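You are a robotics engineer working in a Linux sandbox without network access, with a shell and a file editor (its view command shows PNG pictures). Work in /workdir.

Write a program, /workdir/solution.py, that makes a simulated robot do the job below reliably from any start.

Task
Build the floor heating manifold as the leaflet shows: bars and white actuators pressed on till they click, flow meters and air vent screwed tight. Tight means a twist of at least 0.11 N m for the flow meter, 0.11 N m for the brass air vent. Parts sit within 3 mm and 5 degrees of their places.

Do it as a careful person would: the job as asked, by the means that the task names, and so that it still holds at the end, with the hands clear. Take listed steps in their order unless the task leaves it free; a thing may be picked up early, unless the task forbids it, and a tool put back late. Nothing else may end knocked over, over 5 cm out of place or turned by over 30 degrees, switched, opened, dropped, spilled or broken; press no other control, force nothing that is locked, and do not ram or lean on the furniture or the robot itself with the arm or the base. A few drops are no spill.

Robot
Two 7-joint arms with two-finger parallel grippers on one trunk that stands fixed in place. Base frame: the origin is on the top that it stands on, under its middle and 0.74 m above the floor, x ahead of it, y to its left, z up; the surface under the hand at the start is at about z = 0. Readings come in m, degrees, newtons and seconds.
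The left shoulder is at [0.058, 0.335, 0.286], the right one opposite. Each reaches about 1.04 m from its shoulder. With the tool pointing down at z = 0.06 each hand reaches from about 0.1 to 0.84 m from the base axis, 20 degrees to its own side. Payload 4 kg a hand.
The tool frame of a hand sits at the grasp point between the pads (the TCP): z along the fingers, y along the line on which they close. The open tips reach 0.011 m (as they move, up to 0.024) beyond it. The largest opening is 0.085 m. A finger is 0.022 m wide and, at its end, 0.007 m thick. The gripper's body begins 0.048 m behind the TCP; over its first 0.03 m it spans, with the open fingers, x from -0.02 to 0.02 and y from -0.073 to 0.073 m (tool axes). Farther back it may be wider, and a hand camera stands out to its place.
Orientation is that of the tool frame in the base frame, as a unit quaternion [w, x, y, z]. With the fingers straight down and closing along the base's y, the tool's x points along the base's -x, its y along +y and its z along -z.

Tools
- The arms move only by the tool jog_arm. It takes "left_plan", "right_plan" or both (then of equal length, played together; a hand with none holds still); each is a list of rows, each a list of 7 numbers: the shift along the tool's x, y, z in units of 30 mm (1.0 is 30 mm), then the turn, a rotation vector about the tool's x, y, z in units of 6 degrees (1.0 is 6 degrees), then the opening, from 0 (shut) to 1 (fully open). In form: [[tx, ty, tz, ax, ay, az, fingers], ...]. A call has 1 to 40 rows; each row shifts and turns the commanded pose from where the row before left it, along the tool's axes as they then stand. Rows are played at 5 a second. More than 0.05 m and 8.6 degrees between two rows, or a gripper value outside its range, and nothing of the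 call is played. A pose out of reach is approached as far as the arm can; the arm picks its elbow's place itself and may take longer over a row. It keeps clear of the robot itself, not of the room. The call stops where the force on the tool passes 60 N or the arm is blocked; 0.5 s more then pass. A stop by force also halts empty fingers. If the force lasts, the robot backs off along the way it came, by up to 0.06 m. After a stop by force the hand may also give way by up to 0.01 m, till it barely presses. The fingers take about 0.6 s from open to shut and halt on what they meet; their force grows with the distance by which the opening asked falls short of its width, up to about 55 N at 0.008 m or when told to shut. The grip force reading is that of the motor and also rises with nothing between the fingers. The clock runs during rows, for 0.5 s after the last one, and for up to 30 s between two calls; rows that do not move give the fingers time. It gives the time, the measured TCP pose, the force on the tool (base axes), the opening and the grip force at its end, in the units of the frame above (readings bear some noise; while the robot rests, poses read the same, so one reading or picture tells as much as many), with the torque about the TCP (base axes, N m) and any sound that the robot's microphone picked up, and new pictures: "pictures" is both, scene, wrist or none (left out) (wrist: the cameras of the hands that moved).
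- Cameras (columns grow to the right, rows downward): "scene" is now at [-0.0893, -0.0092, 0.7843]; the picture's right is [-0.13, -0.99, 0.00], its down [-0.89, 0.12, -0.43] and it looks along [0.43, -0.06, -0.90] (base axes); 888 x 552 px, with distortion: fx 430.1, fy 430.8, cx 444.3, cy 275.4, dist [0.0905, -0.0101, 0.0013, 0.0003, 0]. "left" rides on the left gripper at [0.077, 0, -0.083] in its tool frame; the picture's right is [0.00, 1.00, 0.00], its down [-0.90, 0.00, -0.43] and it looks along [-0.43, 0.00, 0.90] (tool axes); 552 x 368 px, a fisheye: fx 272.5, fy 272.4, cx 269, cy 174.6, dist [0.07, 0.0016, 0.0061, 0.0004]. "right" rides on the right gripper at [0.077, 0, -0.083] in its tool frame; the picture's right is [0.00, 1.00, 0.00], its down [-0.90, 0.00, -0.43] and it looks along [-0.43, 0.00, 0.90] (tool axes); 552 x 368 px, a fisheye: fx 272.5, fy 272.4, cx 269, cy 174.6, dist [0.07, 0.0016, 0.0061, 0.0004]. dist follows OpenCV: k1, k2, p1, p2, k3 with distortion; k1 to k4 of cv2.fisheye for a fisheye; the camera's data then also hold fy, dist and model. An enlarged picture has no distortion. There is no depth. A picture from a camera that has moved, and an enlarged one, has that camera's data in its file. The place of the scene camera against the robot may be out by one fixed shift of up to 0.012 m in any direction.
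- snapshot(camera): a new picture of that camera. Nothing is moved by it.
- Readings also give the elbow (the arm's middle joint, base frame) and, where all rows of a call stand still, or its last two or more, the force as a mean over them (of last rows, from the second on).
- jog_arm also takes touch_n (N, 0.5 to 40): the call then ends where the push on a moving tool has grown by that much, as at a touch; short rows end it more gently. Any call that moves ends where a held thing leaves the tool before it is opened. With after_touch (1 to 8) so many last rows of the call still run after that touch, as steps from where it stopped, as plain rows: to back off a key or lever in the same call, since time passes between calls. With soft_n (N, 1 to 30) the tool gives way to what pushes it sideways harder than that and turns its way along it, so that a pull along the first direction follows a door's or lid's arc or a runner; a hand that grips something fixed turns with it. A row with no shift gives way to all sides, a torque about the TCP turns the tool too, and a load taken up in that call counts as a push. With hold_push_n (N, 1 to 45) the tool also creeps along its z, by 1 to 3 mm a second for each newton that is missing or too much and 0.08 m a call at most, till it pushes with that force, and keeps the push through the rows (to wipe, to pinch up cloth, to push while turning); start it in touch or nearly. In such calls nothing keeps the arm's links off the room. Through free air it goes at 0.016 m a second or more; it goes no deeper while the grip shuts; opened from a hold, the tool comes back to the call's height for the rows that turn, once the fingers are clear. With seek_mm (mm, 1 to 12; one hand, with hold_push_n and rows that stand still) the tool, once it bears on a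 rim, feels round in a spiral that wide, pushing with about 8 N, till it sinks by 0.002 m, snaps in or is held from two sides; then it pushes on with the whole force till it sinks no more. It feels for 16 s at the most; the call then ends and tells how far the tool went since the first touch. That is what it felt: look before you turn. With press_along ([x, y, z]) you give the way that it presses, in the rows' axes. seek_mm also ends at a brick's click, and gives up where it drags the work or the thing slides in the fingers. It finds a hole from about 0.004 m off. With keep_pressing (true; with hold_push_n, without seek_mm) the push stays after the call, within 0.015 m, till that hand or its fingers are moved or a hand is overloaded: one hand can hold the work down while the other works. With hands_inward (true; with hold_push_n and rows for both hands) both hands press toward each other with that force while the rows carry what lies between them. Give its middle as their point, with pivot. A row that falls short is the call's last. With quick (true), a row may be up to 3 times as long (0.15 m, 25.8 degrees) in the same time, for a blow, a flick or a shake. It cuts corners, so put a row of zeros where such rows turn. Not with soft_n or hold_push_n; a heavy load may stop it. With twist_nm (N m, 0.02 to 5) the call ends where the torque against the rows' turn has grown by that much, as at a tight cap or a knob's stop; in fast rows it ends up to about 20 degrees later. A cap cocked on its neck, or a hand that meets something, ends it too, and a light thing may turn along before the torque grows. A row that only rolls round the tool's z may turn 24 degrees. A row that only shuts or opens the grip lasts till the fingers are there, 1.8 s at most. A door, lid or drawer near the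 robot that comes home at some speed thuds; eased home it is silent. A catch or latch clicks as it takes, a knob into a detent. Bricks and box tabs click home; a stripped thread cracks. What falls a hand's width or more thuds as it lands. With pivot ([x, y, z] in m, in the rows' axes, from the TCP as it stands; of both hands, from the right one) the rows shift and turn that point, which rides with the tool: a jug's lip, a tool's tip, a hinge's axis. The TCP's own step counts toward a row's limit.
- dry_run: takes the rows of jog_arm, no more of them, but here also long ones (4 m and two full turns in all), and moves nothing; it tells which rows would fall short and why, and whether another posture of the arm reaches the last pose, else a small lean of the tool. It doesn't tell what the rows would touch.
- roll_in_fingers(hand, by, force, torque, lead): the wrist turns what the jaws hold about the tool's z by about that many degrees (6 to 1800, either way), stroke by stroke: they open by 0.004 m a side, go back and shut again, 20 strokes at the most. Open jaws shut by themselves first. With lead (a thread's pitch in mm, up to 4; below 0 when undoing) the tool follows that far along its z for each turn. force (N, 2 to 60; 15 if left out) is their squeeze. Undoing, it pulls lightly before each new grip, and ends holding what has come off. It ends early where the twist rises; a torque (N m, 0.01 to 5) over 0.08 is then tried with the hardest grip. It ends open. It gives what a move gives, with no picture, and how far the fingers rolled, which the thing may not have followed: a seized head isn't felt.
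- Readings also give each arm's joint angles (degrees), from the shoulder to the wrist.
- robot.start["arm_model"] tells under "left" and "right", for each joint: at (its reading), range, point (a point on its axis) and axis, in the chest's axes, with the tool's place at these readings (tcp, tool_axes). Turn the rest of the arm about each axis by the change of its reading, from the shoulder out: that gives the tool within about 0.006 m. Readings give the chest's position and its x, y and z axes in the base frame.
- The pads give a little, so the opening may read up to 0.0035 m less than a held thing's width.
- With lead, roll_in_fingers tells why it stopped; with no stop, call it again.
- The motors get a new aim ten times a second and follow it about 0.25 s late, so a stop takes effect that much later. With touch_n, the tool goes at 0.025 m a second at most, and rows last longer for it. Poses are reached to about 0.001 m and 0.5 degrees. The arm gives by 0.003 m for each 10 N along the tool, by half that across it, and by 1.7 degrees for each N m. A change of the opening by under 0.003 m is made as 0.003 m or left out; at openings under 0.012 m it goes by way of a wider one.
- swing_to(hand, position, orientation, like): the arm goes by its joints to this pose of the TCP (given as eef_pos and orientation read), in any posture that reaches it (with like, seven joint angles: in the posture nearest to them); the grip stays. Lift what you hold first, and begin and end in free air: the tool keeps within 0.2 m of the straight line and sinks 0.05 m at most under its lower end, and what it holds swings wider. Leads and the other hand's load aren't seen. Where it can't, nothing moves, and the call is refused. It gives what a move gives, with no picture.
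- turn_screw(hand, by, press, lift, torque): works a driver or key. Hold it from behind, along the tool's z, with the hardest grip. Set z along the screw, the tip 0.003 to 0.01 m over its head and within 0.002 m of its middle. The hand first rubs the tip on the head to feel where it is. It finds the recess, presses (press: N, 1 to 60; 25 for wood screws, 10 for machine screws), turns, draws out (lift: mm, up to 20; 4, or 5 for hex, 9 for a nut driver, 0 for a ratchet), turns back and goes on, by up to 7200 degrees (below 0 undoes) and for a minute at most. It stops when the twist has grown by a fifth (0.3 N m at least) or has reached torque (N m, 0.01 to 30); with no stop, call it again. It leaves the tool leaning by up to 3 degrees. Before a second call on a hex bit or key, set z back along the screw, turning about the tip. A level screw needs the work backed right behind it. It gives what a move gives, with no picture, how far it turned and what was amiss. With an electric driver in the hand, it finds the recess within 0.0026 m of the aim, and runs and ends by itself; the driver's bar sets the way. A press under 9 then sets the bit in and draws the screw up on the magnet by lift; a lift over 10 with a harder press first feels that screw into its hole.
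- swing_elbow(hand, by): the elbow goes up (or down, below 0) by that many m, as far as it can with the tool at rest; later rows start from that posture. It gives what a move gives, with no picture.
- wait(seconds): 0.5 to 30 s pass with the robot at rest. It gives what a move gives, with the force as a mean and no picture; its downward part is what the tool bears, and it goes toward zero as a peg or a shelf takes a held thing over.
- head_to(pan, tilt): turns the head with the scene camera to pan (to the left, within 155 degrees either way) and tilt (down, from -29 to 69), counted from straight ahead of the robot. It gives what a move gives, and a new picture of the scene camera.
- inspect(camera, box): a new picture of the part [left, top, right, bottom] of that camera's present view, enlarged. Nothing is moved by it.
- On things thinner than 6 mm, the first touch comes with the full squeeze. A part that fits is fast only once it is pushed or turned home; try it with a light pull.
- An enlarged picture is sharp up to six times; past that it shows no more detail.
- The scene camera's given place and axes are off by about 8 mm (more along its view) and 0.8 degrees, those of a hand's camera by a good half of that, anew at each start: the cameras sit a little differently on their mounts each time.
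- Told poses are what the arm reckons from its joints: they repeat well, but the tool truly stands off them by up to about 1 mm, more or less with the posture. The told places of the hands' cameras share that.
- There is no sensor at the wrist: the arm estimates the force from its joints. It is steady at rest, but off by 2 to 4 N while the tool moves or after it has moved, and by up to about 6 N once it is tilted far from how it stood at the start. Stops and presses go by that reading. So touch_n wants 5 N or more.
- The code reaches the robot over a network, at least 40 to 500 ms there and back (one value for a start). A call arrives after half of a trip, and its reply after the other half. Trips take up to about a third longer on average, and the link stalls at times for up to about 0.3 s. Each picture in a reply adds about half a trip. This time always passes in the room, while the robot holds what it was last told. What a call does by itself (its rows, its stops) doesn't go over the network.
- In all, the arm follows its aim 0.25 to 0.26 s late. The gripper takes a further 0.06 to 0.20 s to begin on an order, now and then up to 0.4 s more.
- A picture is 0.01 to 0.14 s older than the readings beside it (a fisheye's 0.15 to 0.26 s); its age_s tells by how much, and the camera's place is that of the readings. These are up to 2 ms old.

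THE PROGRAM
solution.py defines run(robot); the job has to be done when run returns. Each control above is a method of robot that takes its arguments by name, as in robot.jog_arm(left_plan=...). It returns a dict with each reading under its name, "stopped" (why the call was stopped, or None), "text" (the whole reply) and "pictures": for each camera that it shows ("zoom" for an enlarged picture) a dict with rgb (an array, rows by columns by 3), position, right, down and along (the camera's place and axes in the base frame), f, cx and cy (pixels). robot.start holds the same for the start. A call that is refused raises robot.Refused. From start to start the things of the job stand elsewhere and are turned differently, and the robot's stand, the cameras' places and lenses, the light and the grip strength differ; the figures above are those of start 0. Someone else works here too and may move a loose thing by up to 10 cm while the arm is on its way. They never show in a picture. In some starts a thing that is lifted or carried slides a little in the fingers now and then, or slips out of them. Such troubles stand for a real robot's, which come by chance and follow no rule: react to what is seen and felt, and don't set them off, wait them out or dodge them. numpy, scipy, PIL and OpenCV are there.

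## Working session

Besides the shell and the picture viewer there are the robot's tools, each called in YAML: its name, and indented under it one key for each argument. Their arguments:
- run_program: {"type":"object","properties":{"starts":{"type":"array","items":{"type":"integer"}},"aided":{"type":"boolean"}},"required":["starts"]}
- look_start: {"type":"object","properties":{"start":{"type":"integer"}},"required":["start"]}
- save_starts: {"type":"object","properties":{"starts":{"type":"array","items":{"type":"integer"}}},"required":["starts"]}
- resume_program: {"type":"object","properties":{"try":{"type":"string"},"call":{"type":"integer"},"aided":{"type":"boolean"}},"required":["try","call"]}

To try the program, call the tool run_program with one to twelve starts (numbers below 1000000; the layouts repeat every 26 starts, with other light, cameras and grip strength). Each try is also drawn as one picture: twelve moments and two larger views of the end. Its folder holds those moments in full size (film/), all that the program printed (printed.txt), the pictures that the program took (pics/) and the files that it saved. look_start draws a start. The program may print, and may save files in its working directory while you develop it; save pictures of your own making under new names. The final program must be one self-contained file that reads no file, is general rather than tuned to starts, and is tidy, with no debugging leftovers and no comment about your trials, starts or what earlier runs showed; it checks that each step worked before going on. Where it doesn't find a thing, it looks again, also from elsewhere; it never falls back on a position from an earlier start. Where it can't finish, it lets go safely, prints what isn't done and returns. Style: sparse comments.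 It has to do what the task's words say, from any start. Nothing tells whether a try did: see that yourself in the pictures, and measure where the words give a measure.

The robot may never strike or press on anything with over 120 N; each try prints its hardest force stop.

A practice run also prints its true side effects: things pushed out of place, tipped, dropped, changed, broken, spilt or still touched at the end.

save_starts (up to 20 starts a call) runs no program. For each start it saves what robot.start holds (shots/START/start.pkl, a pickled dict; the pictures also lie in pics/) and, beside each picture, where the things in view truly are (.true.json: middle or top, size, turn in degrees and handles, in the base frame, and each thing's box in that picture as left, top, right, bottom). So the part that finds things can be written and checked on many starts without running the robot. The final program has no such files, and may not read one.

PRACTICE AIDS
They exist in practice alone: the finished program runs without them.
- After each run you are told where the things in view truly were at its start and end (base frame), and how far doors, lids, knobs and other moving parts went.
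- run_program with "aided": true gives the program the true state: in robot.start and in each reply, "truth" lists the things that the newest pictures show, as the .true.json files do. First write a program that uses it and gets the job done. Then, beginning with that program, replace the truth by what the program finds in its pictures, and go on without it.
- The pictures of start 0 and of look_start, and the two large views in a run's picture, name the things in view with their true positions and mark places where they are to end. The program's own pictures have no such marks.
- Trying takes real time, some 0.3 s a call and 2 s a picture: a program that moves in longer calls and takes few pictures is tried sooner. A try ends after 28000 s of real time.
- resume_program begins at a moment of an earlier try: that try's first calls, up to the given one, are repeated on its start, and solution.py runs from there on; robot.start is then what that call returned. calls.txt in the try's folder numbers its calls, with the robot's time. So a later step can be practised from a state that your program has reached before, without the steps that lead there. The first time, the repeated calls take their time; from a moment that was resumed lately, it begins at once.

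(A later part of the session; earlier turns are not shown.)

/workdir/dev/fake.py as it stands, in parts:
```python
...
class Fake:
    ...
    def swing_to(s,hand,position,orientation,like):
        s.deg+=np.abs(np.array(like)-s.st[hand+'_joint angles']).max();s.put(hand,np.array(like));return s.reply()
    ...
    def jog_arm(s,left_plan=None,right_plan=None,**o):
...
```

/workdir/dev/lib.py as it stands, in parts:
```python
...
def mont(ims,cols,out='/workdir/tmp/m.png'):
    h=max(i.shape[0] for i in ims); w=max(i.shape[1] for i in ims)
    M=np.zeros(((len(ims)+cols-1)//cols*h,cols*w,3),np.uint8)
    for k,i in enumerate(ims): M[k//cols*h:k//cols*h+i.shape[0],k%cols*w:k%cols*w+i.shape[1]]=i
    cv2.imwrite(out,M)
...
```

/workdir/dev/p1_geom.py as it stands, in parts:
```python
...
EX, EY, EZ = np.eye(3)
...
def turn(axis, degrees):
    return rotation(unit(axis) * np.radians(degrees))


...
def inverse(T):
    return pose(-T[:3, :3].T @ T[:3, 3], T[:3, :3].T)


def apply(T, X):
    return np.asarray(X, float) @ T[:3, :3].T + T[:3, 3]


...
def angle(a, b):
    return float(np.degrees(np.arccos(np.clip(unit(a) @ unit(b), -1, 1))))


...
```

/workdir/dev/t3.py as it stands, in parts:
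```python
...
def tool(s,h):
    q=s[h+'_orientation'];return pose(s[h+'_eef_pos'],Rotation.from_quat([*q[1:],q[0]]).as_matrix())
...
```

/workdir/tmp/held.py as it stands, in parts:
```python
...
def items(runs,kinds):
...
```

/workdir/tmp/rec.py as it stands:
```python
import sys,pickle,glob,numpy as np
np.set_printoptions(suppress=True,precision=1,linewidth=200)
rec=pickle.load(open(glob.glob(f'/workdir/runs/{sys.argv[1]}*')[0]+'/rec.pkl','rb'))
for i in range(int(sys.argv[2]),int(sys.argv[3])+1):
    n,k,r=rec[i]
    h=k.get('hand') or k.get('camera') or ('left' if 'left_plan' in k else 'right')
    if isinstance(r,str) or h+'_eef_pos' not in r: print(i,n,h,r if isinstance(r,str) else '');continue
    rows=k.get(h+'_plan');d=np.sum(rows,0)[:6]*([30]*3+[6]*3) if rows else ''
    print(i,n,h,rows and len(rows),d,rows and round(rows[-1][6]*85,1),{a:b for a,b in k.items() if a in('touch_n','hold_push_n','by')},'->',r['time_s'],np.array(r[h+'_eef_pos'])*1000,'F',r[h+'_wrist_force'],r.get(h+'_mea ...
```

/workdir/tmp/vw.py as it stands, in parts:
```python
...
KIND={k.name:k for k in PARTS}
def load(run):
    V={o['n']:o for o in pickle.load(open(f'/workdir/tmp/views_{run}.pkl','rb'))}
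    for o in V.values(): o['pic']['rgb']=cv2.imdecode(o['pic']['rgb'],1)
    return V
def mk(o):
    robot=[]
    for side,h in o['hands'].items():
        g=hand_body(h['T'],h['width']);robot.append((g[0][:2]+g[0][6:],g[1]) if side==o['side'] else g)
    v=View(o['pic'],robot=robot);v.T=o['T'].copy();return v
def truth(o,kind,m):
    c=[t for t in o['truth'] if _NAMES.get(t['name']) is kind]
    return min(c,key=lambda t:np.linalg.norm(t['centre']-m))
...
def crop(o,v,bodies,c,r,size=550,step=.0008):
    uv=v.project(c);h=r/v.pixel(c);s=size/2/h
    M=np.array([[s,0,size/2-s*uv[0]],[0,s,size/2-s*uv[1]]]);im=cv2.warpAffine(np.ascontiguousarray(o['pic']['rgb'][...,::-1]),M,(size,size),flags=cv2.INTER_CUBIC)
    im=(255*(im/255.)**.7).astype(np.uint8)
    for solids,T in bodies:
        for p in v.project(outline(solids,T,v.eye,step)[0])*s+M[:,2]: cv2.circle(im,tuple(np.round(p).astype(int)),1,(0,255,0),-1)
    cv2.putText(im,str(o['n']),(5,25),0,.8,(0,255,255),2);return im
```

View /workdir/runs/016_start0/film.png

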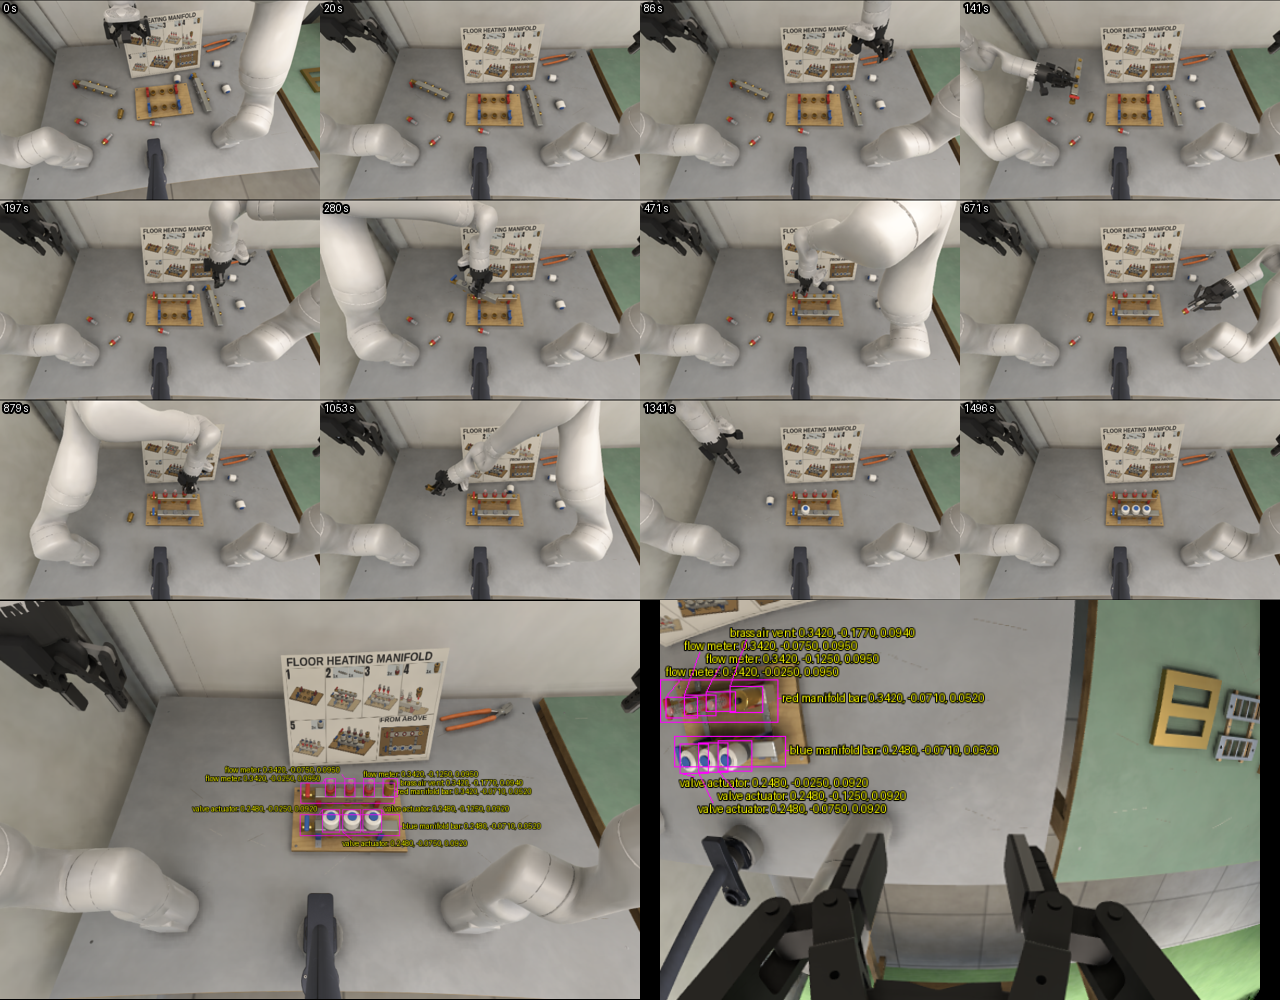

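```bash
cd /workdir; awk '/\[39[5-9]\]/{f=1} f' runs/016_start3/printed.txt | grep -v "^        \|refit_board\|observe $" | cut -c1-190 | head -62; python3 tmp/rec.py 016_start3 418 428 | cut -c1-250
```

```text
  [398] 1280s cpu 0.2 travel right [339.3  75.1 138.8] z [ 2.7  5.9 -7.6] q [ 50.  25.   2. 133.  34. -21. 160.] cost 3.73 n 2
  [399] 1280s cpu 0.3 check_held right w 39.2 p [14.3 -0.   6.1] axis [-53.4  -0.4  20.7] score 0.64 err [-3.1 -3.1  0.5] tilt 70.6/65
  [401] 1285s cpu 0.0 travel left [380.8 161.  160. ] z [-4.  -8.5 -3.3] q [-11.  51.   2. 105. -49.  87. -18.] cost 2.39 n 20
  [404] 1286s cpu 0.7 check_held right w 39.2 p [12.5 -0.1  7.9] axis [-53.8  -0.5  19.7] score 0.71 err [-0.8 -0.8  1.1] tilt 69.5/65
  [411] 1302s cpu 0.1 travel right [ 299.5 -597.2  419.9] z [  0.   0. -10.] q [-40.   6.  10.  79.  -1.  95.  50.] cost 0.00 n 1
  [411] 1302s cpu 5.1 hand_over left w 39.2 p [-0.  -0.  54.1] axis [  0.    0.  -57.3] at [360.7 116.9 144. ]
  [413] 1309s cpu 0.1 travel left [ 247.6 -125.   220.6] z [ -0.   0. -10.] q [66. 29. -3. 84.  1. 67. 52.] cost 0.34 n 171
  [414] 1309s cpu 0.3 check_held left w 39.2 p [ 3.   0.3 52.7] axis [ -3.7  -0.1 -57.2] score 0.71 err [-0.3 -0.   0.8] tilt 3.6/5
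  [416] 1311s cpu 0.3 check_held left w 39.2 p [ 3.1  0.4 57.1] axis [ -3.5  -0.2 -57.2] score 0.72 err [-0.3  0.4  0.2] tilt 0.3/1
  [418] 1313s cpu 0.3 check_held left w 39.2 p [ 3.1  0.4 57. ] axis [ -3.4  -0.2 -57.2] score 0.73 err [0.3 0.1 0.9] tilt 0.6/1
      [420] jog_arm stopped in row 4 (left hand): the force on the tool changed by as much as was asked; the commanded pose now lies on the row's line, as far along as the tool got
  [421] 1334s cpu 1.9 set_on left over seat [-0.8 -0.1  1.8] F [ 5.3 -1.5 10.7] q [68. 36. -2. 92.  6. 54. 48.]
      [422] jog_arm heard: snap
  [422] 1337s cpu 0.0 press z 66.5
  [422] 1337s cpu 11.4 build ======== actuator DONE rolled 0
      [424] jog_arm heard: pop
  [426] 1346s cpu 0.1 travel left [299.2 300.1 420. ] z [  0.    0.1 -10. ] q [  8. -10.   0.  95.   1.  95.  -8.] cost 0.00 n 1
  [428] 1353s cpu 0.1 travel right [212.1 -63.8 153.2] z [-1.5 -1.5 -9.8] q [ 35.  24. -29. 114.   9.  57. 156.] cost 0.54 n 295
  [431] 1363s cpu 0.1 travel right [ 298.7 -596.9  419.6] z [  0.1   0.1 -10. ] q [-39.   6.  11.  80.  -2.  95.  50.] cost 0.00 n 1
  [435] 1374s cpu 0.1 travel left [148.6 -96.6 143.5] z [ 2.   0.6 -9.8] q [ 81.  30.  -7. 101.  19.  54. 154.] cost 1.87 n 86
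  [439] 1377s cpu 0.3 approach actuator err [ 0.7 -1.6  0. ] tilt 90.0/90 F [0.  0.5 0.4]
  [441] 1382s cpu 2.4 grip left w 39.2 p [12.  -0.  15.6] axis [-57.3  -0.   -0. ]
  [444] 1385s cpu 0.3 check_held left w 39.2 p [12.5  0.4 16.4] axis [-57.3  -0.3   0.4] score 0.57 err [-0.3 -1.7  1. ] tilt 90.3/90
  [449] 1403s cpu 0.1 travel left [339.8 124.7 140. ] z [ 0.  -8.7 -5. ] q [-13.  40.  -0. 137. -76.  61.  -3.] cost 2.21 n 2
  [450] 1403s cpu 0.3 check_held left w 39.2 p [12.3  0.3 16.6] axis [-57.3  -0.2   0.4] score 0.51 err [ 0.1 -1.6  1.6] tilt 30.1/30
  [452] 1409s cpu 0.1 travel right [339.6  63.8 211.5] z [ 0.   5.  -8.6] q [ 19.  20. -27. 112. -25.  30.  66.] cost 0.98 n 86
  [455] 1410s cpu 0.6 check_held left w 39.2 p [12.4  0.4 16.8] axis [-57.3  -0.9  -0.2] score 0.50 err [ 0.  -1.   1.5] tilt 29.6/30
  [461] 1423s cpu 0.0 travel left [299.  299.9 420.3] z [  0.   0. -10.] q [  4. -10.  -2.  94.  -0.  95.  -6.] cost 0.00 n 1
  [461] 1423s cpu 4.3 hand_over right w 39.2 p [-0.  -0.  51.1] axis [  0.    0.  -57.3] at [339.5  92.4 164.9]
  [462] 1426s cpu 0.1 travel right [ 247.3 -174.5  217.3] z [  0.   0. -10.] q [ 35.  -2.  -4. 127.  -0.  55.  51.] cost 0.79 n 75
  [463] 1426s cpu 0.4 check_held right w 39.2 p [-1.1 -0.4 51.3] axis [  1.8   0.1 -57.3] score 0.63 err [-0.   0.2  1. ] tilt 1.8/1
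  [465] 1428s cpu 0.4 check_held right w 39.2 p [-1.2 -0.3 51.3] axis [  1.9   0.1 -57.3] score 0.63 err [-0.2 -0.2  0.8] tilt 0.1/2
      [467] jog_arm stopped in row 6 (right hand): the force on the tool changed by as much as was asked; the commanded pose now lies on the row's line, as far along as the tool got
  [467] 1432s cpu 1.2 set_on right over seat [0.6 0.1 2.3] F [ 0.8 -0.2  1.2] q [ 38.  10.   1. 139.  -3.  29.  56.]
      [468] jog_arm heard: snap
  [468] 1435s cpu 0.0 press z 66.5
  [468] 1435s cpu 9.3 build ======== actuator DONE rolled 0
  [473] 1448s cpu 0.0 travel right [ 156.7 -454.7  153.9] z [-0.   2.1 -9.8] q [-61.   3.   2. 140.  -7.  48. 158.] cost 0.92 n 326
  [478] 1462s cpu 0.0 travel right [ 210.6 -412.6  128.2] z [-4.8  1.4 -8.7] q [-24.  24.  -1. 127.   4.  59.   3.] cost 3.53 n 175
  [482] 1465s cpu 0.3 approach actuator err [-2.   0.9 -0. ] tilt 90.0/90 F [1.  0.9 0.7]
  [484] 1470s cpu 1.9 grip right w 39.7 p [10.4  0.   4.1] axis [-49.6  -0.   28.6]
  [487] 1472s cpu 0.3 check_held right w 39.7 p [ 6.3 -0.3  7.5] axis [-34.7  -0.2  45.6] score 0.89 err [ -4.8   2.3 -11.1] tilt 112.3/89
  [487] travel FAILED no way was found for the right hand
  [487] put_down FAILED no way was found for the right hand
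  [487] build FAILED no way was found for the right hand
actuator: no way was found for the right hand
  [488] 1472s cpu 0.3 check_held right w 39.7 p [ 6.2 -0.2  7.6] axis [-34.7  -0.2  45.6] score 0.90 err [ -4.    2.3 -10.2] tilt 112.3/89
  [488] travel FAILED no way was found for the right hand
  [488] put_down FAILED no way was found for the right hand
  [488] build FAILED no way was found for the right hand
actuator: no way was found for the right hand
  [489] 1472s cpu 0.3 check_held right w 39.7 p [ 5.9 -0.1  7.9] axis [-34.6  -0.2  45.6] score 0.91 err [ -4.3   2.3 -10.3] tilt 112.4/89
  [489] travel FAILED no way was found for the right hand
  [489] put_down FAILED no way was found for the right hand
  [489] build FAILED no way was found for the right hand
actuator: no way was found for the right hand
  [490] 1472s cpu 0.3 check_held right w 39.7 p [ 6.  -0.1  7.8] axis [-34.6  -0.2  45.7] score 0.90 err [ -4.2   2.3 -10.3] tilt 112.5/89
  [490] travel FAILED no way was found for the right hand
  [490] put_down FAILED no way was found for the right hand
  [490] build FAILED no way was found for the right hand
actuator: no way was found for the right hand
  [491] 1472s cpu 0.4 check_held right w 39.7 p [ 6.1 -0.1  7.7] axis [-34.5  -0.2  45.7] score 0.90 err [ -4.1   2.2 -10.3] tilt 112.5/89
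418 inspect left 
419 jog_arm left 3 [ 1.1 -0.1 25.5 -0.1  0.6  0. ] 0.0 {} -> 1315.2 [ 246.9 -125.4  133. ] F [0.7, 0.7, 0.4]  w 0.0392 []
420 jog_arm left 5 [ 0.3 -0.5 14.6  0.1 -0.   0. ] 0.0 {'touch_n': 8} -> 1316.6 [ 247.5 -125.4  130.4] F [0.1, 0.3, -0.8]  w 0.0392 ["stopped in row 4 (left hand): the force on the tool changed by as much as was asked; the commanded pose now lies on 
421 jog_arm left 10 [0. 0. 0. 0. 0. 0.] 0.0 {'hold_push_n': 15} -> 1334.1 [ 246.2 -124.6  125.2] F [5.3, -1.5, 10.7] [0.18, 1.23, 7.55] w 0.0392 ['the left tool went since the first touch: [-0.0014, 0.0013, 0.0001]']
422 jog_arm left 10 [0. 0. 0. 0. 0. 0.] 0.0 {'hold_push_n': 45} -> 1336.8 [ 247.2 -125.1  123.6] F [2.8, 7.3, 44.1] [3.1, 6.09, 38.73] w 0.0392 ['heard: snap']
423 jog_arm left 1 [0. 0. 0. 0. 0. 0.] 50.2 {} -> 1338.8 [ 247.3 -125.1  123.5] F [-1.0, 1.3, 1.4] [-0.72, 1.2, 1.46] w 0.05 []
424 jog_arm left 5 [ -4.6  -1.6 -90.    0.1   0.1  -0. ] 50.2 {} -> 1340.4 [ 241.4 -122.7  188. ] F [1.0, 0.8, -1.1]  w 0.05 ['heard: pop']
425 jog_arm left 2 [ -2.3  -6.4 -25.5   0.8   0.2  -0. ] 50.2 {} -> 1341.6 [ 248.  -125.1  213.5] F [0.4, 0.6, -0.4]  w 0.05 []
426 swing_to left None  None {} -> 1345.8 [299.2 300.1 420. ] F [0.1, 1.0, -0.4]  w 0.05 []
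427 swing_to right None  None {} -> 1349.4 [ 418.2 -303.5  271.9] F [0.7, -0.3, 1.0]  w 0.0532 []
428 swing_to right None  None {} -> 1353.0 [212.1 -63.8 153.2] F [0.6, 0.2, -0.3]  w 0.0532 []
```

```bash
cd /workdir; cat dev/replay.py tmp/grab.py tmp/vw.py; sed -n 1,30p tmp/held.py
```

```text
# usage: exec(open('dev/replay.py').read()); R=Replay('runs/013_start2', upto); run(R)
import os; os.environ['OPENBLAS_NUM_THREADS']='1'
import sys,pickle,json,time,glob
for _f in 'p1_geom p2_arm p3_shapes p4_vision p5_plan p6_robot p7_job hook'.split(): exec(compile(open(f'/workdir/dev/{_f}.py').read(),f'/workdir/dev/{_f}.py','exec'))
exec('def draw'+open('/workdir/dev/lib.py').read().split('def draw')[1])
class Stop(BaseException): pass
class Refused(Exception): pass
def unpack(r):
    r=dict(r)
    if r.get('pictures'): r['pictures']={c:{**p,'rgb':cv2.imdecode(p['rgb'],1)} for c,p in r['pictures'].items()}
    return r
class Replay:
    Refused=Refused;replay=True
    def __init__(s,run,upto=10**9):
        s.rec=pickle.load(open(glob.glob(f'/workdir/runs/{run}*')[0]+'/rec.pkl','rb'));s.start=unpack(s.rec[0][2]);s.n=0;s.upto=min(upto,len(s.rec)-1)
    def __getattr__(s,name):
        def f(**k):
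            s.n+=1
            if s.n>s.upto: raise Stop
            n,a,r=s.rec[s.n]
            if n!=name: print('DIVERGED',s.n,n,name);raise Stop
            if isinstance(r,str): raise Refused(r)
            return unpack(r)
        return f
VIEWS=[]
_vi=View.__init__
def _vinit(s,p,*a,**k): _vi(s,p,*a,**k);s.picture=p['rgb'];s.n=len(_REC)-1;VIEWS.append(s);del VIEWS[:-12]
View.__init__=_vinit
_ji=Bench.__init__
def _jinit(s,r): _JOB[:]=[s];_ji(s,r)
Bench.__init__=_jinit
def replay(run_,upto=10**9):
    try: run(Replay(run_,upto))
    except Stop: pass
    return _JOB[0]
# replays a run with its own solution.py and keeps every check_held / approach / on_seat view
import sys,pickle,glob,os,io,contextlib
os.environ['OPENBLAS_NUM_THREADS']='1'
d=glob.glob(f'/workdir/runs/{sys.argv[1]}*')[0]
exec(compile(open(d+'/solution.py').read(),d+'/solution.py','exec'))
src=open('/workdir/dev/replay.py').read();exec(src[src.index('class Stop'):src.index('VIEWS=[]')])
OUT=[]
_v=Bench.view
def view(s,hand=None,target=None,radius=0):
    v=_v(s,hand,target,radius);r=_REC[-1][2];p=list(r['pictures'].values())[0]
    OUT.append(dict(n=len(_REC)-1,by=sys._getframe(1).f_code.co_name,side=hand and hand.side,pic=p,T=v.T.copy(),truth=r.get('truth'),board=s.board,leaflet=s.leaflet,fitted=len(s.fitted),pan=s.link.state['head pan, tilt'][0],
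       hands={h.side:dict(T=h.T,q=h.q,width=h.width,kind=h.kind and h.kind.name,held=h.held,mount=h.mount,correction=h.correction) for h in s.hands}))
    return v
Bench.view=view
f=io.StringIO()
with contextlib.redirect_stdout(f):
    try: run(Replay(sys.argv[1]))
    except Stop: pass
print(f.getvalue()[-200:]);pickle.dump(OUT,open(f'/workdir/tmp/views_{sys.argv[1]}.pkl','wb'))
exec(open('/workdir/dev/replay.py').read())
KIND={k.name:k for k in PARTS}
def load(run):
    V={o['n']:o for o in pickle.load(open(f'/workdir/tmp/views_{run}.pkl','rb'))}
    for o in V.values(): o['pic']['rgb']=cv2.imdecode(o['pic']['rgb'],1)
    return V
def mk(o):
    robot=[]
    for side,h in o['hands'].items():
        g=hand_body(h['T'],h['width']);robot.append((g[0][:2]+g[0][6:],g[1]) if side==o['side'] else g)
    v=View(o['pic'],robot=robot);v.T=o['T'].copy();return v
def truth(o,kind,m):
    c=[t for t in o['truth'] if _NAMES.get(t['name']) is kind]
    return min(c,key=lambda t:np.linalg.norm(t['centre']-m))
def true_pose(o,kind,near):
    t=truth(o,kind,apply(near,kind.middle))
    if kind.spins:
        yaw=t['yaw']+180*(kind is not METER);ax=turn(EZ,yaw)@turn(EY,t['tilt'])@EZ
        R=frame(ax,near[:3,1]);return pose(t['centre']-R@kind.middle,R)
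    x=turn(EZ,t['yaw'])@EX
    return shifted(near,t['centre']-apply(near,[-.005,0,.001]))
def crop(o,v,bodies,c,r,size=550,step=.0008):
    uv=v.project(c);h=r/v.pixel(c);s=size/2/h
    M=np.array([[s,0,size/2-s*uv[0]],[0,s,size/2-s*uv[1]]]);im=cv2.warpAffine(np.ascontiguousarray(o['pic']['rgb'][...,::-1]),M,(size,size),flags=cv2.INTER_CUBIC)
    im=(255*(im/255.)**.7).astype(np.uint8)
    for solids,T in bodies:
        for p in v.project(outline(solids,T,v.eye,step)[0])*s+M[:,2]: cv2.circle(im,tuple(np.round(p).astype(int)),1,(0,255,0),-1)
    cv2.putText(im,str(o['n']),(5,25),0,.8,(0,255,255),2);return im
__name__='x';exec(open('/workdir/tmp/dimfit.py').read())
rng=np.random.default_rng(0)
def items(runs,kinds):
  for run_ in runs:
    V=load(run_)
    for n,o in V.items():
        if o['by']!='check_held': continue
        h=o['hands'][o['side']];k=KIND[h['kind']];tool=h['T'];near=tool@h['held']
        if k not in kinds: continue
        v=mk(o);t=truth(o,k,apply(near,k.middle));c=k.middle if k.spins else np.array([-.005,0,.001])
        if np.linalg.norm(t['centre']-apply(near,c))>.015: continue
        P=[]
        for a in np.arange(-30,30,.5):
            R=turn(tool[:3,1],a)@near[:3,:3];P.append((pose(t['centre']-R@c,R),a))
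        if k.spins:
            P=[T for T,a in P if abs(angle(T[:3,2],EZ)-t['tilt'])<1.2] or [P[60][0]]
            P=[fit([v],k,T,[.5,.5,.5,.3,.7,.3],[2,1.2,.8],axes=tool[:3,:3]) for T in P[::2]];T=max(P,key=lambda T:rate(v,k,T)[0])
        else:
            P=[fit([v],k,T,[.4,.5,.4,.3,.5,.3],[2,1.2,.8],axes=tool[:3,:3]) for T,a in P[50:71:2]];T=max(P,key=lambda T:rate(v,k,T)[0])
        yield run_,n,k.name,T,t['centre']
I=list(items(sys.argv[1].split(','),PARTS));pickle.dump(I,open('tmp/held.pkl','wb'));print(len(I))
```

```bash
cd /workdir
(for s in 3 0 4 8; do python3 tmp/grab.py 016_start$s; done > tmp/g1.txt 2>&1 &) ; (for s in 1 2 5 7; do python3 tmp/grab.py 016_start$s; done > tmp/g2.txt 2>&1 &)
cp solution.py tmp/solution_016.py
cat > solution.py <<'E'
import numpy as np
def run(robot):
    s = robot.start
    def show(tag, r): print(tag, np.round(r['left_eef_pos'], 4), r['left_wrist_force'], r['left_grip_width'], r['time_s'], r.get('heard'), r.get('stopped'))
    show('start', s)
    r = robot.swing_to(hand='left', position=list(s['left_eef_pos']), orientation=list(s['left_orientation']), like=list(s['left_joint angles'])); show('sync', r); print(r['text'])
    r = robot.jog_arm(left_plan=[[0,0,0,0,0,0,50.2/85]]); show('open', r)
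    for i in range(4):
        r = robot.jog_arm(left_plan=[[0,0,-0.3,0,0,0,50.2/85]]); show('up', r)
E
```

```text
(no output)
```

resume_program:
  try: "016_start3"
  call: 422
  aided: true

```text
start 3: the program ran to its end; ended at 1343 s after 6 calls; force stops 0; side effects: none; picture: runs/017_start3/film.png
truly, at the start (base frame, m): red manifold bar middle [0.261, 0.029, 0.018], turned 10.0 degrees; blue manifold bar middle [0.317, -0.595, 0.018], turned -159.0 degrees; flow meter middle [0.438, -0.102, 0.012], turned -86.0 degrees; valve actuator middle [0.171, -0.104, 0.02], turned 107.0 degrees; flow meter middle [0.333, 0.155, 0.012], turned -15.0 degrees; valve actuator middle [0.242, -0.35, 0.02], turned -19.0 degrees; flow meter middle [0.463, 0.133, 0.012], turned -88.0 degrees; valve actuator middle [0.157, -0.397, 0.02], turned -17.0 degrees; brass air vent middle [0.246, 0.122, 0.015], turned -72.0 degrees; manifold leaflet middle [0.583, -0.222, 0.133], turned -89.0 degrees
truly, at the end (base frame, m): red manifold bar middle [0.342, -0.171, 0.052], turned -90.0 degrees; blue manifold bar middle [0.248, -0.171, 0.052], turned -90.0 degrees; flow meter middle [0.342, -0.225, 0.095], turned -58.0 degrees; valve actuator middle [0.171, -0.104, 0.02], turned 107.0 degrees; flow meter middle [0.342, -0.125, 0.095], turned -58.0 degrees; valve actuator middle [0.248, -0.125, 0.092], turned 70.0 degrees; flow meter middle [0.342, -0.175, 0.095], turned 142.0 degrees; valve actuator middle [0.157, -0.397, 0.02], turned -17.0 degrees; brass air vent middle [0.342, -0.277, 0.094], turned -60.0 degrees; manifold leaflet middle [0.583, -0.222, 0.133], turned -89.0 degrees
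start [ 0.2473 -0.1248  0.1236] [2.8, 7.3, 44.1] 0.0392 1336.8 snap None
sync [ 0.2475 -0.1249  0.1237] [-0.4, 0.8, 1.7] 0.0392 1337.9 None None
time_s: 1337.9
left_eef_pos: [0.2475, -0.1249, 0.1237]
left_orientation: [0.027, -0.49, 0.871, 0.005]
left_wrist_force: [-0.4, 0.8, 1.7]
left_ft_torque: [-0.22, -0.05, 0.1]
left_grip_width: 0.0392
left_gripper_force: 44.1
left_joint angles: [67.4, 36.4, -3.0, 91.4, 5.9, 53.5, 48.0]
left_elbow: [0.1608, 0.1019, 0.625]
right_eef_pos: [0.2996, -0.5974, 0.4194]
right_orientation: [-0.001, 1.0, 0.001, 0.002]
right_wrist_force: [0.9, 0.7, -0.6]
right_ft_torque: [-0.12, 0.05, 0.03]
right_grip_width: 0.0532
right_gripper_force: 0.0
right_joint angles: [-40.3, 6.0, 9.5, 79.6, -1.2, 94.5, 49.7]
right_elbow: [0.091, -0.3628, 0.7038]
chest position: [-0.0001, -0.0, 0.2858]
chest axes: [[1.0, 0.0, 0.0], [0.0, 1.0, 0.0], [0.0, 0.0, 1.0]]
head pan, tilt: [0.0, 61.9]
open [ 0.2474 -0.1249  0.1236] [-0.8, 0.8, 1.5] 0.05 1339.0 None None
up [ 0.2466 -0.125   0.1326] [-0.1, 1.1, 0.7] 0.05 1339.9 None None
up [ 0.246  -0.1252  0.1417] [0.1, 1.7, -0.4] 0.05 1340.7 None None
up [ 0.2463 -0.1257  0.1503] [0.8, 0.9, -0.6] 0.05 1341.6 None None
up [ 0.2455 -0.1259  0.1598] [0.6, -0.2, -0.8] 0.05 1342.7 None None
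```

```bash
cd /workdir; cp tmp/solution_016.py solution.py; show(){ grep -v "^        \|refit_board\|observe $\|stopped in row" runs/016_start$1/printed.txt | grep -m1 -B$3 -A$4 "$2" | cut -c1-175; echo; }; show 0 "has slid" 7 16; show 0 "^air vent: no way" 9 3
```

```text
  [214] 554s cpu 1.2 grip left w 24.8 p [10.4 -0.  11.1] axis [-49.6   0.   28.6]
  [217] 557s cpu 0.3 check_held left w 24.8 p [ 8.   0.4 14.1] axis [-34.8  -0.1  45.5] score 0.93 err [ -0.1  -0.2 -12.2] tilt 119.7/97
      [223] refused swing_to it found no way there; nothing moved
  [228] 582s cpu 0.4 travel left [ 279.9 -330.8  139.9] z [-0.  -9.5 -3.2] q [ 68.  53.  14. 110.  36. -63. 160.] cost 2.22 n 2
  [229] 582s cpu 0.3 check_held left w 24.8 p [ 7.8  0.3 14.5] axis [-34.9  -0.1  45.4] score 0.94 err [ 0.1 -9.5 -7.7] tilt 71.1/48
  [231] 587s cpu 0.0 travel right [ 279.7 -443.5  162. ] z [-0.   9.5 -3.2] q [-60.  52.   3. 104. -28.  94. -10.] cost 0.26 n 106
  [234] 588s cpu 0.7 check_held left w 24.8 p [ 9.3  0.  12.9] axis [-48.   -0.5  31.3] score 0.74 err [-0.7 -2.8 -0. ] tilt 51.9/48
  [234] hand_over FAILED the flow meter has slid in the fingers
  [234] build FAILED the flow meter has slid in the fingers
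flow meter: the flow meter has slid in the fingers
  [236] 589s cpu 0.3 check_held left w 24.8 p [ 7.9  0.4 14.3] axis [-35.5  -0.6  45. ] score 0.93 err [ 0.7 -9.  -7.3] tilt 70.5/48
  [237] 596s cpu 0.0 travel right [ 299.2 -497.2  420.1] z [  0.   0. -10.] q [-37.  -3.  -1.  89.  -0.  94.  35.] cost 0.00 n 1
  [238] 598s cpu 0.0 travel left [ 219.6 -331.   139.6] z [-0.  -9.5 -3.2] q [ 77.  52.  15. 116.  28. -64. 162.] cost 2.27 n 2
  [239] 598s cpu 0.3 check_held left w 24.8 p [ 7.8  0.4 14.5] axis [-35.6  -0.6  44.9] score 0.94 err [-0.2 -9.5 -7.7] tilt 70.4/48
  [241] 602s cpu 0.0 travel right [ 219.4 -443.2  163.5] z [-0.   9.4 -3.3] q [-67.  49.   2. 109. -21.  91.  -7.] cost 0.50 n 126
  [244] 603s cpu 0.7 check_held left w 24.8 p [10.4  0.1 11.7] axis [-49.9  -0.7  28.1] score 0.77 err [ 0.1 -0.5  0.3] tilt 48.2/48
  [244] hand_over FAILED the flow meter has slid in the fingers
  [244] build FAILED the flow meter has slid in the fingers
flow meter: the flow meter has slid in the fingers
  [246] 604s cpu 0.4 check_held left w 24.8 p [ 7.8  0.4 14.5] axis [-35.6  -0.5  44.9] score 0.92 err [ 0.4 -9.5 -7.8] tilt 70.4/48
  [247] 612s cpu 0.0 travel right [ 299.6 -497.2  420.4] z [ -0.  -0. -10.] q [-38.  -3.  -2.  88.  -0.  94.  35.] cost 0.00 n 1
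  [252] 631s cpu 0.1 travel left [ 219.4 -281.   140.4] z [ 4.  -8.6 -3.3] q [  60.   57.  -33.  124.  -22.  -76. -153.] cost 2.48 n 2
  [253] 631s cpu 0.2 check_held left w 24.8 p [ 7.8  0.4 14.5] axis [-35.7  -0.5  44.8] score 0.91 err [ 3.9 -8.8 -7.2] tilt 70.7/49
  [255] 636s cpu 0.0 travel right [ 266.9 -382.6  163.9] z [-4.   8.5 -3.3] q [-43.  51.   1. 105. -20.  94.  -8.] cost 0.70 n 102

  [351] 1017s cpu 0.1 travel right [225.9 160.7 138.5] z [  0.4  -0.1 -10. ] q [70. 37. -3. 86.  5. 57. 91.] cost 0.95 n 213
  [355] 1019s cpu 0.2 approach air vent err [ 0.8 -0.7 -0.1] tilt 88.0/88 F [1.  1.1 1.3]
  [357] 1024s cpu 1.6 grip right w 28.8 p [12.  -0.  14.3] axis [-57.3   0.    0. ]
  [360] 1026s cpu 0.3 check_held right w 28.8 p [11.7 -0.3 13. ] axis [-57.2   0.5   2.5] score 0.98 err [ 1.  -0.8 -0.5] tilt 90.6/88
  [363] 1043s cpu 0.1 travel right [339.9 169.  140.4] z [ 0.   5.2 -8.5] q [ 50.  33.   0. 105. -51.  26. -97.] cost 1.69 n 2
  [364] 1043s cpu 0.3 check_held right w 28.8 p [11.8 -0.4 12.6] axis [-57.2   0.5   3.2] score 0.96 err [ 0.2 -0.3 -0.5] tilt 61.7/59
  [365] travel FAILED no way was found for the left hand
  [365] hand_over FAILED no way was found for the left hand
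  [365] build FAILED no way was found for the left hand
air vent: no way was found for the left hand
  [366] 1044s cpu 0.3 check_held right w 28.8 p [12.  -0.3 12.2] axis [-57.2   0.5   3.5] score 0.95 err [ 0.1 -0.7  0.1] tilt 62.1/59
  [367] 1053s cpu 0.0 travel right [339.5 218.8 139.5] z [-0.   7.3 -6.9] q [  48.   38.   -2.  109. -101.   28.  -47.] cost 2.49 n 2
  [368] 1053s cpu 0.3 check_held right w 28.8 p [12.  -0.3 12.1] axis [-57.2   0.6   3.6] score 0.95 err [-0.3 -0.6  0.2] tilt 46.9/43
```

```bash
cd /workdir; show(){ grep -v "^        \|refit_board\|observe $\|stopped in row" runs/016_start$1/printed.txt | grep -m1 -B$3 -A$4 "$2" | cut -c1-175; echo; }; show 4 "^flow meter: the flow meter does not come" 28 14; show 5 "^flow meter: no way" 7 3
```

```text
  [250] 688s cpu 0.3 check_held left w 24.8 p [10.1  0.9  9. ] axis [-35.    0.   45.4] score 0.97 err [ 1.6  2.4 -5. ] tilt 70.8/64
  [252] 693s cpu 0.0 travel right [ 341.7 -375.   162.4] z [ 0.   9.4 -3.3] q [-49.  50.   2. 108. -38.  89. -13.] cost 0.82 n 96
  [255] 694s cpu 0.7 check_held left w 24.8 p [ 7.2  0.1 12.7] axis [-41.   -1.2  40.1] score 0.67 err [ 0.9 -0.4  0.3] tilt 63.0/64
  [255] hand_over FAILED the flow meter has slid in the fingers
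  [255] build FAILED the flow meter has slid in the fingers
flow meter: the flow meter has slid in the fingers
  [257] 695s cpu 0.3 check_held left w 24.8 p [ 7.7  0.6 11.6] axis [-35.5  -1.3  45. ] score 0.97 err [ 1.4 -0.7 -3.2] tilt 70.4/64
  [258] 703s cpu 0.0 travel right [ 299.9 -388.4  420.6] z [ -0.   0. -10.] q [-12.  -9.   2.  94.   0.  95.  13.] cost 0.00 n 1
  [259] 704s cpu 0.0 travel left [ 219.8 -268.6  140. ] z [ 0.  -9.5 -3.2] q [ 74.  51.  15. 126.  30. -73. 165.] cost 2.01 n 2
  [260] 704s cpu 0.3 check_held left w 24.8 p [ 7.6  0.6 11.8] axis [-35.5  -1.3  45. ] score 0.96 err [ 1.2 -0.7 -3.4] tilt 70.6/64
  [262] 709s cpu 0.0 travel right [ 220.1 -378.5  164.2] z [-0.   9.4 -3.3] q [-63.  47.   3. 120. -24.  83.  -5.] cost 0.71 n 126
  [265] 710s cpu 0.6 check_held left w 24.8 p [ 7.8  0.6 11.6] axis [-36.3  -1.9  44.3] score 0.96 err [-0.  -0.3 -3. ] tilt 69.6/64
  [276] 732s cpu 0.2 travel left [299.2 451.2 419.8] z [  0.   0. -10.] q [-24.  -6.   3.  92.   0.  94.  27.] cost 0.00 n 1
  [276] 732s cpu 4.5 hand_over right w 16.1 p [-0. -0. 53.] axis [  0.    0.  -57.3] at [ 220.1 -325.9  147.2]
  [278] 739s cpu 0.1 travel right [342.7 -24.7 219.4] z [  0.   0. -10.] q [ 46.  20.  -2. 100.   1.  61.  12.] cost 0.50 n 40
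  [279] 739s cpu 0.3 check_held right w 16.1 p [-2.  -0.1 54.1] axis [  2.6   0.1 -57.2] score 0.67 err [ 0.4  1.8 -1.7] tilt 2.4/6
  [281] 740s cpu 0.3 check_held right w 16.1 p [-4.3 -0.5 59.3] axis [ -0.4  -0.1 -57.3] score 0.77 err [-1.3 -2.4 -7.5] tilt 2.7/8
  [283] 742s cpu 0.3 check_held right w 16.1 p [-3.9 -0.2 59. ] axis [ -0.9  -0.1 -57.3] score 0.77 err [-1.2 -1.5 -6.4] tilt 0.5/5
  [285] 745s cpu 1.7 set_on right over seat [0.8 0.9 1.5] F [ 0.6 -0.9  6.4] q [ 46.  28.  -2. 106.   1.  46.  12.]
  [289] 757s cpu 0.0 start_thread [ 0.1  0.1 62.6] q [ 43.  27.  -5. 107.   3.  45.  10.]
      [290] roll_in_fingers fingers rolled: 0.0 stopped: the jaws are shut, and hold nothing
      [291] roll_in_fingers fingers rolled: 0.0 stopped: the jaws are shut, and hold nothing
      [292] roll_in_fingers fingers rolled: 0.0 stopped: the jaws are shut, and hold nothing
      [293] roll_in_fingers fingers rolled: 0.0 stopped: the jaws are shut, and hold nothing
      [294] roll_in_fingers fingers rolled: 0.0 stopped: the jaws are shut, and hold nothing
      [295] roll_in_fingers fingers rolled: 0.0 stopped: the jaws are shut, and hold nothing
  [295] tighten FAILED the flow meter does not come tight
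  [295] build FAILED the flow meter does not come tight
flow meter: the flow meter does not come tight
  [298] 775s cpu 0.0 travel right [389.8 -25.5 251.5] z [-4.4 -0.  -9. ] q [ 33.  38.   0.  69. -14.  96. -31.] cost 0.29 n 321
  [299] 775s cpu 0.7 on_seat NONE
  [300] 779s cpu 0.0 travel right [ 300.4 -389.5  420.6] z [ -0.   0. -10.] q [-10.  -9.   4.  94.   0.  95.  13.] cost 0.00 n 1
  [303] 788s cpu 0.0 travel right [ 468.4 -137.   144.6] z [-1.5  1.5 -9.8] q [ 18.  33.  -0.  95. -13.  58. 124.] cost 0.39 n 567
  [306] 797s cpu 0.0 travel right [ 300.7 -389.   421.1] z [ -0.    0.1 -10. ] q [-11.  -9.   3.  94.   0.  96.  13.] cost 0.00 n 1
  [310] 809s cpu 0.1 travel left [442.4 -85.5 139.8] z [-2.3  0.8 -9.7] q [  44.   53.    1.   56.   -7.   84. -146.] cost 3.52 n 80
  [314] 812s cpu 0.3 approach flow meter err [ 0.4 -0.1 -0.5] tilt 97.5/98 F [ 1.3 -0.4 -0.5]
  [316] 816s cpu 1.6 grip left w 24.8 p [12.   0.  19.6] axis [-57.3  -0.    0. ]
  [319] 818s cpu 0.3 check_held left w 24.8 p [12.5  0.8 20.1] axis [-57.3  -0.5  -0.1] score 0.81 err [ 0.  -0.3 -0.8] tilt 97.4/97
  [321] 831s cpu 0.1 travel left [340.2 231.1 139.6] z [ 0.  -8.6 -5. ] q [-31.  41.   0. 130. -55.  65.  -9.] cost 2.32 n 2
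  [322] 831s cpu 0.3 check_held left w 24.8 p [12.3  0.7 20.4] axis [-57.3  -0.7   0. ] score 0.80 err [ 0.7 -1.   0.8] tilt 30.2/30
  [324] 836s cpu 0.1 travel right [340.1 165.8 210.5] z [ 0.1  5.  -8.6] q [ 50.  26.  -1. 100. -33.  34.  64.] cost 1.39 n 90
  [327] 837s cpu 0.6 check_held left w 24.8 p [12.6  0.5 20.1] axis [-57.3  -1.5  -0.2] score 0.81 err [ 0.1 -0.6  0.8] tilt 30.0/30
  [333] 848s cpu 0.0 travel left [299.6 451.1 420.5] z [  0.   0. -10.] q [-28.  -6.  -1.  92.  -0.  95.  27.] cost 0.00 n 1

  [254] 744s cpu 1.5 grip right w 24.8 p [11.6 -0.  11.5] axis [-55.3  -0.   14.8]
  [257] 747s cpu 0.3 check_held right w 24.8 p [11.5 -0.1 13.1] axis [-55.1   0.4  15.5] score 0.89 err [ 1.1  0.3 -0.8] tilt 98.2/98
  [263] 769s cpu 0.2 travel right [340.4  91.  139.7] z [ 0.   9.3 -3.8] q [  25.   48.   -0.  132. -115.   68.   -1.] cost 2.49 n 2
  [264] 769s cpu 0.3 check_held right w 24.8 p [10.8  0.  12.6] axis [-54.2   0.3  18.6] score 0.83 err [ 0.5  2.7 -0.1] tilt 41.0/38
  [265] travel FAILED no way was found for the left hand
  [265] hand_over FAILED no way was found for the left hand
  [265] build FAILED no way was found for the left hand
flow meter: no way was found for the left hand
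  [266] 771s cpu 0.3 check_held right w 24.8 p [10.7 -0.  12.5] axis [-54.1   0.3  18.9] score 0.84 err [0.3 2.4 0.2] tilt 41.4/38
  [267] 778s cpu 0.0 travel right [340.   -9.4 140.6] z [-0.   8.2 -5.8] q [ 13.  35.  -1. 136. -97.  53. -11.] cost 3.01 n 2
  [268] 778s cpu 0.3 check_held right w 24.8 p [10.7 -0.  12.6] axis [-54.1   0.2  18.9] score 0.84 err [-0.1  3.3 -0.5] tilt 54.5/51
```

```bash
cd /workdir; sleep 200; cat tmp/g1.txt tmp/g2.txt | grep calls; cat > tmp/slides.py <<'E'
exec(open('/workdir/tmp/vw.py').read())
for r in sys.argv[1:]:
    V={o['n']:o for o in pickle.load(open(f'/workdir/tmp/views_{r}.pkl','rb'))};last={}
    for n,o in V.items():
        if o['by']!='check_held': continue
        h=o['hands'][o['side']];k=KIND[h['kind']];tool=h['T'];c=k.middle if k.spins else np.array([-.005,0,.001])
        t=truth(o,k,apply(tool@h['held'],c));p=apply(inverse(tool),t['centre'])*1000
        ref=last.get(o['side'])
        if ref is None or ref[2] is not k or n-ref[0]>14 : ref=(n,apply(h['held'],c)*1000,k,None);new=' new'
        else: new=''
        d=p-ref[1];g=-tool[2,:3]
        if np.linalg.norm(d)>2.6: print(r[-6:],n,k.name,o['side'],new,'moved',d,'|d| %.1f'%np.linalg.norm(d),'at',p,'grav',g*10,'tilt',t['tilt'],'prev tilt %.0f'%angle((tool@h['held'])[:3,2],EZ))
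        last[o['side']]=(n,p,k)
E
python3 tmp/slides.py 016_start{0,1,2,3,4,5,7,8}
```

```text
calls 494 cpu 154 wall 192
calls 552 cpu 170 wall 203
calls 534 cpu 146 wall 164
calls 565 cpu 176 wall 203
calls 504 cpu 127 wall 161
calls 453 cpu 123 wall 169
calls 487 cpu 120 wall 135
calls 484 cpu 120 wall 141
start2 112 blue bar left  new moved [-2.8 -0.1  1.1] |d| 3.0 at [30.2 -0.1  8.1] grav [-0. -0. 10.] tilt 0 prev tilt 0
start3 394 actuator right  new moved [ 2.7  0.2 -1. ] |d| 2.8 at [-10.9   0.2  18.2] grav [2.5 2.1 9.5] tilt 90 prev tilt 90
start3 399 actuator right  moved [-1.8 -1.9  0.2] |d| 2.6 at [-12.7  -1.7  18.5] grav [6.5 0.  7.6] tilt 65 prev tilt 70
start3 416 actuator left  moved [ 0.5 -0.1  3.8] |d| 3.8 at [ 1.7 -0.1 31.4] grav [ 0.6  0.1 10. ] tilt 1 prev tilt 0
start3 444 actuator left  new moved [2.1 0.8 2.1] |d| 3.1 at [-11.9   0.8  17.7] grav [ 0.  -2.1  9.8] tilt 90 prev tilt 90
start5 75 red bar right  new moved [ 0.8 -0.   3.4] |d| 3.5 at [19.8 -0.  10.4] grav [-0.  0. 10.] tilt 3 prev tilt 0
start7 361 actuator left  new moved [2.5 0.5 1.1] |d| 2.8 at [ 2.5  0.5 26.2] grav [ 0.  0. 10.] tilt 7 prev tilt 0
start8 101 blue bar right  moved [ 0.  -0.7  2.7] |d| 2.8 at [-19.6  -1.9  16.4] grav [0.  7.1 7.1] tilt 45 prev tilt 45
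start8 125 blue bar left  new moved [-3.1 -0.4  0.9] |d| 3.3 at [29.9 -0.4  7.9] grav [-0. -0. 10.] tilt 0 prev tilt 0
```

```bash
cd /workdir; cat > tmp/sh.py <<'E'
exec(open('/workdir/tmp/vw.py').read())
ims=[];C={}
for a in sys.argv[1:]:
    r,n=a.split(':');n=int(n)
    if r not in C: C={r:{o['n']:o for o in pickle.load(open(f'/workdir/tmp/views_{r}.pkl','rb'))}}
    o=dict(C[r][n]);o['pic']=dict(o['pic'],rgb=cv2.imdecode(o['pic']['rgb'],1));v=mk(o)
    h=[h for h in o['hands'].values() if h['kind']][0];k=KIND[h['kind']];T=h['T']@h['held']
    ims.append(crop(o,v,[(k.solids,T)],apply(T,k.middle),k.size+.012,420,.0015))
mont(ims,3)
E
python3 tmp/sh.py 016_start0:217 016_start3:487 016_start3:399 016_start4:281 016_start2:423 016_start0:360
```

```text
(no output)
```

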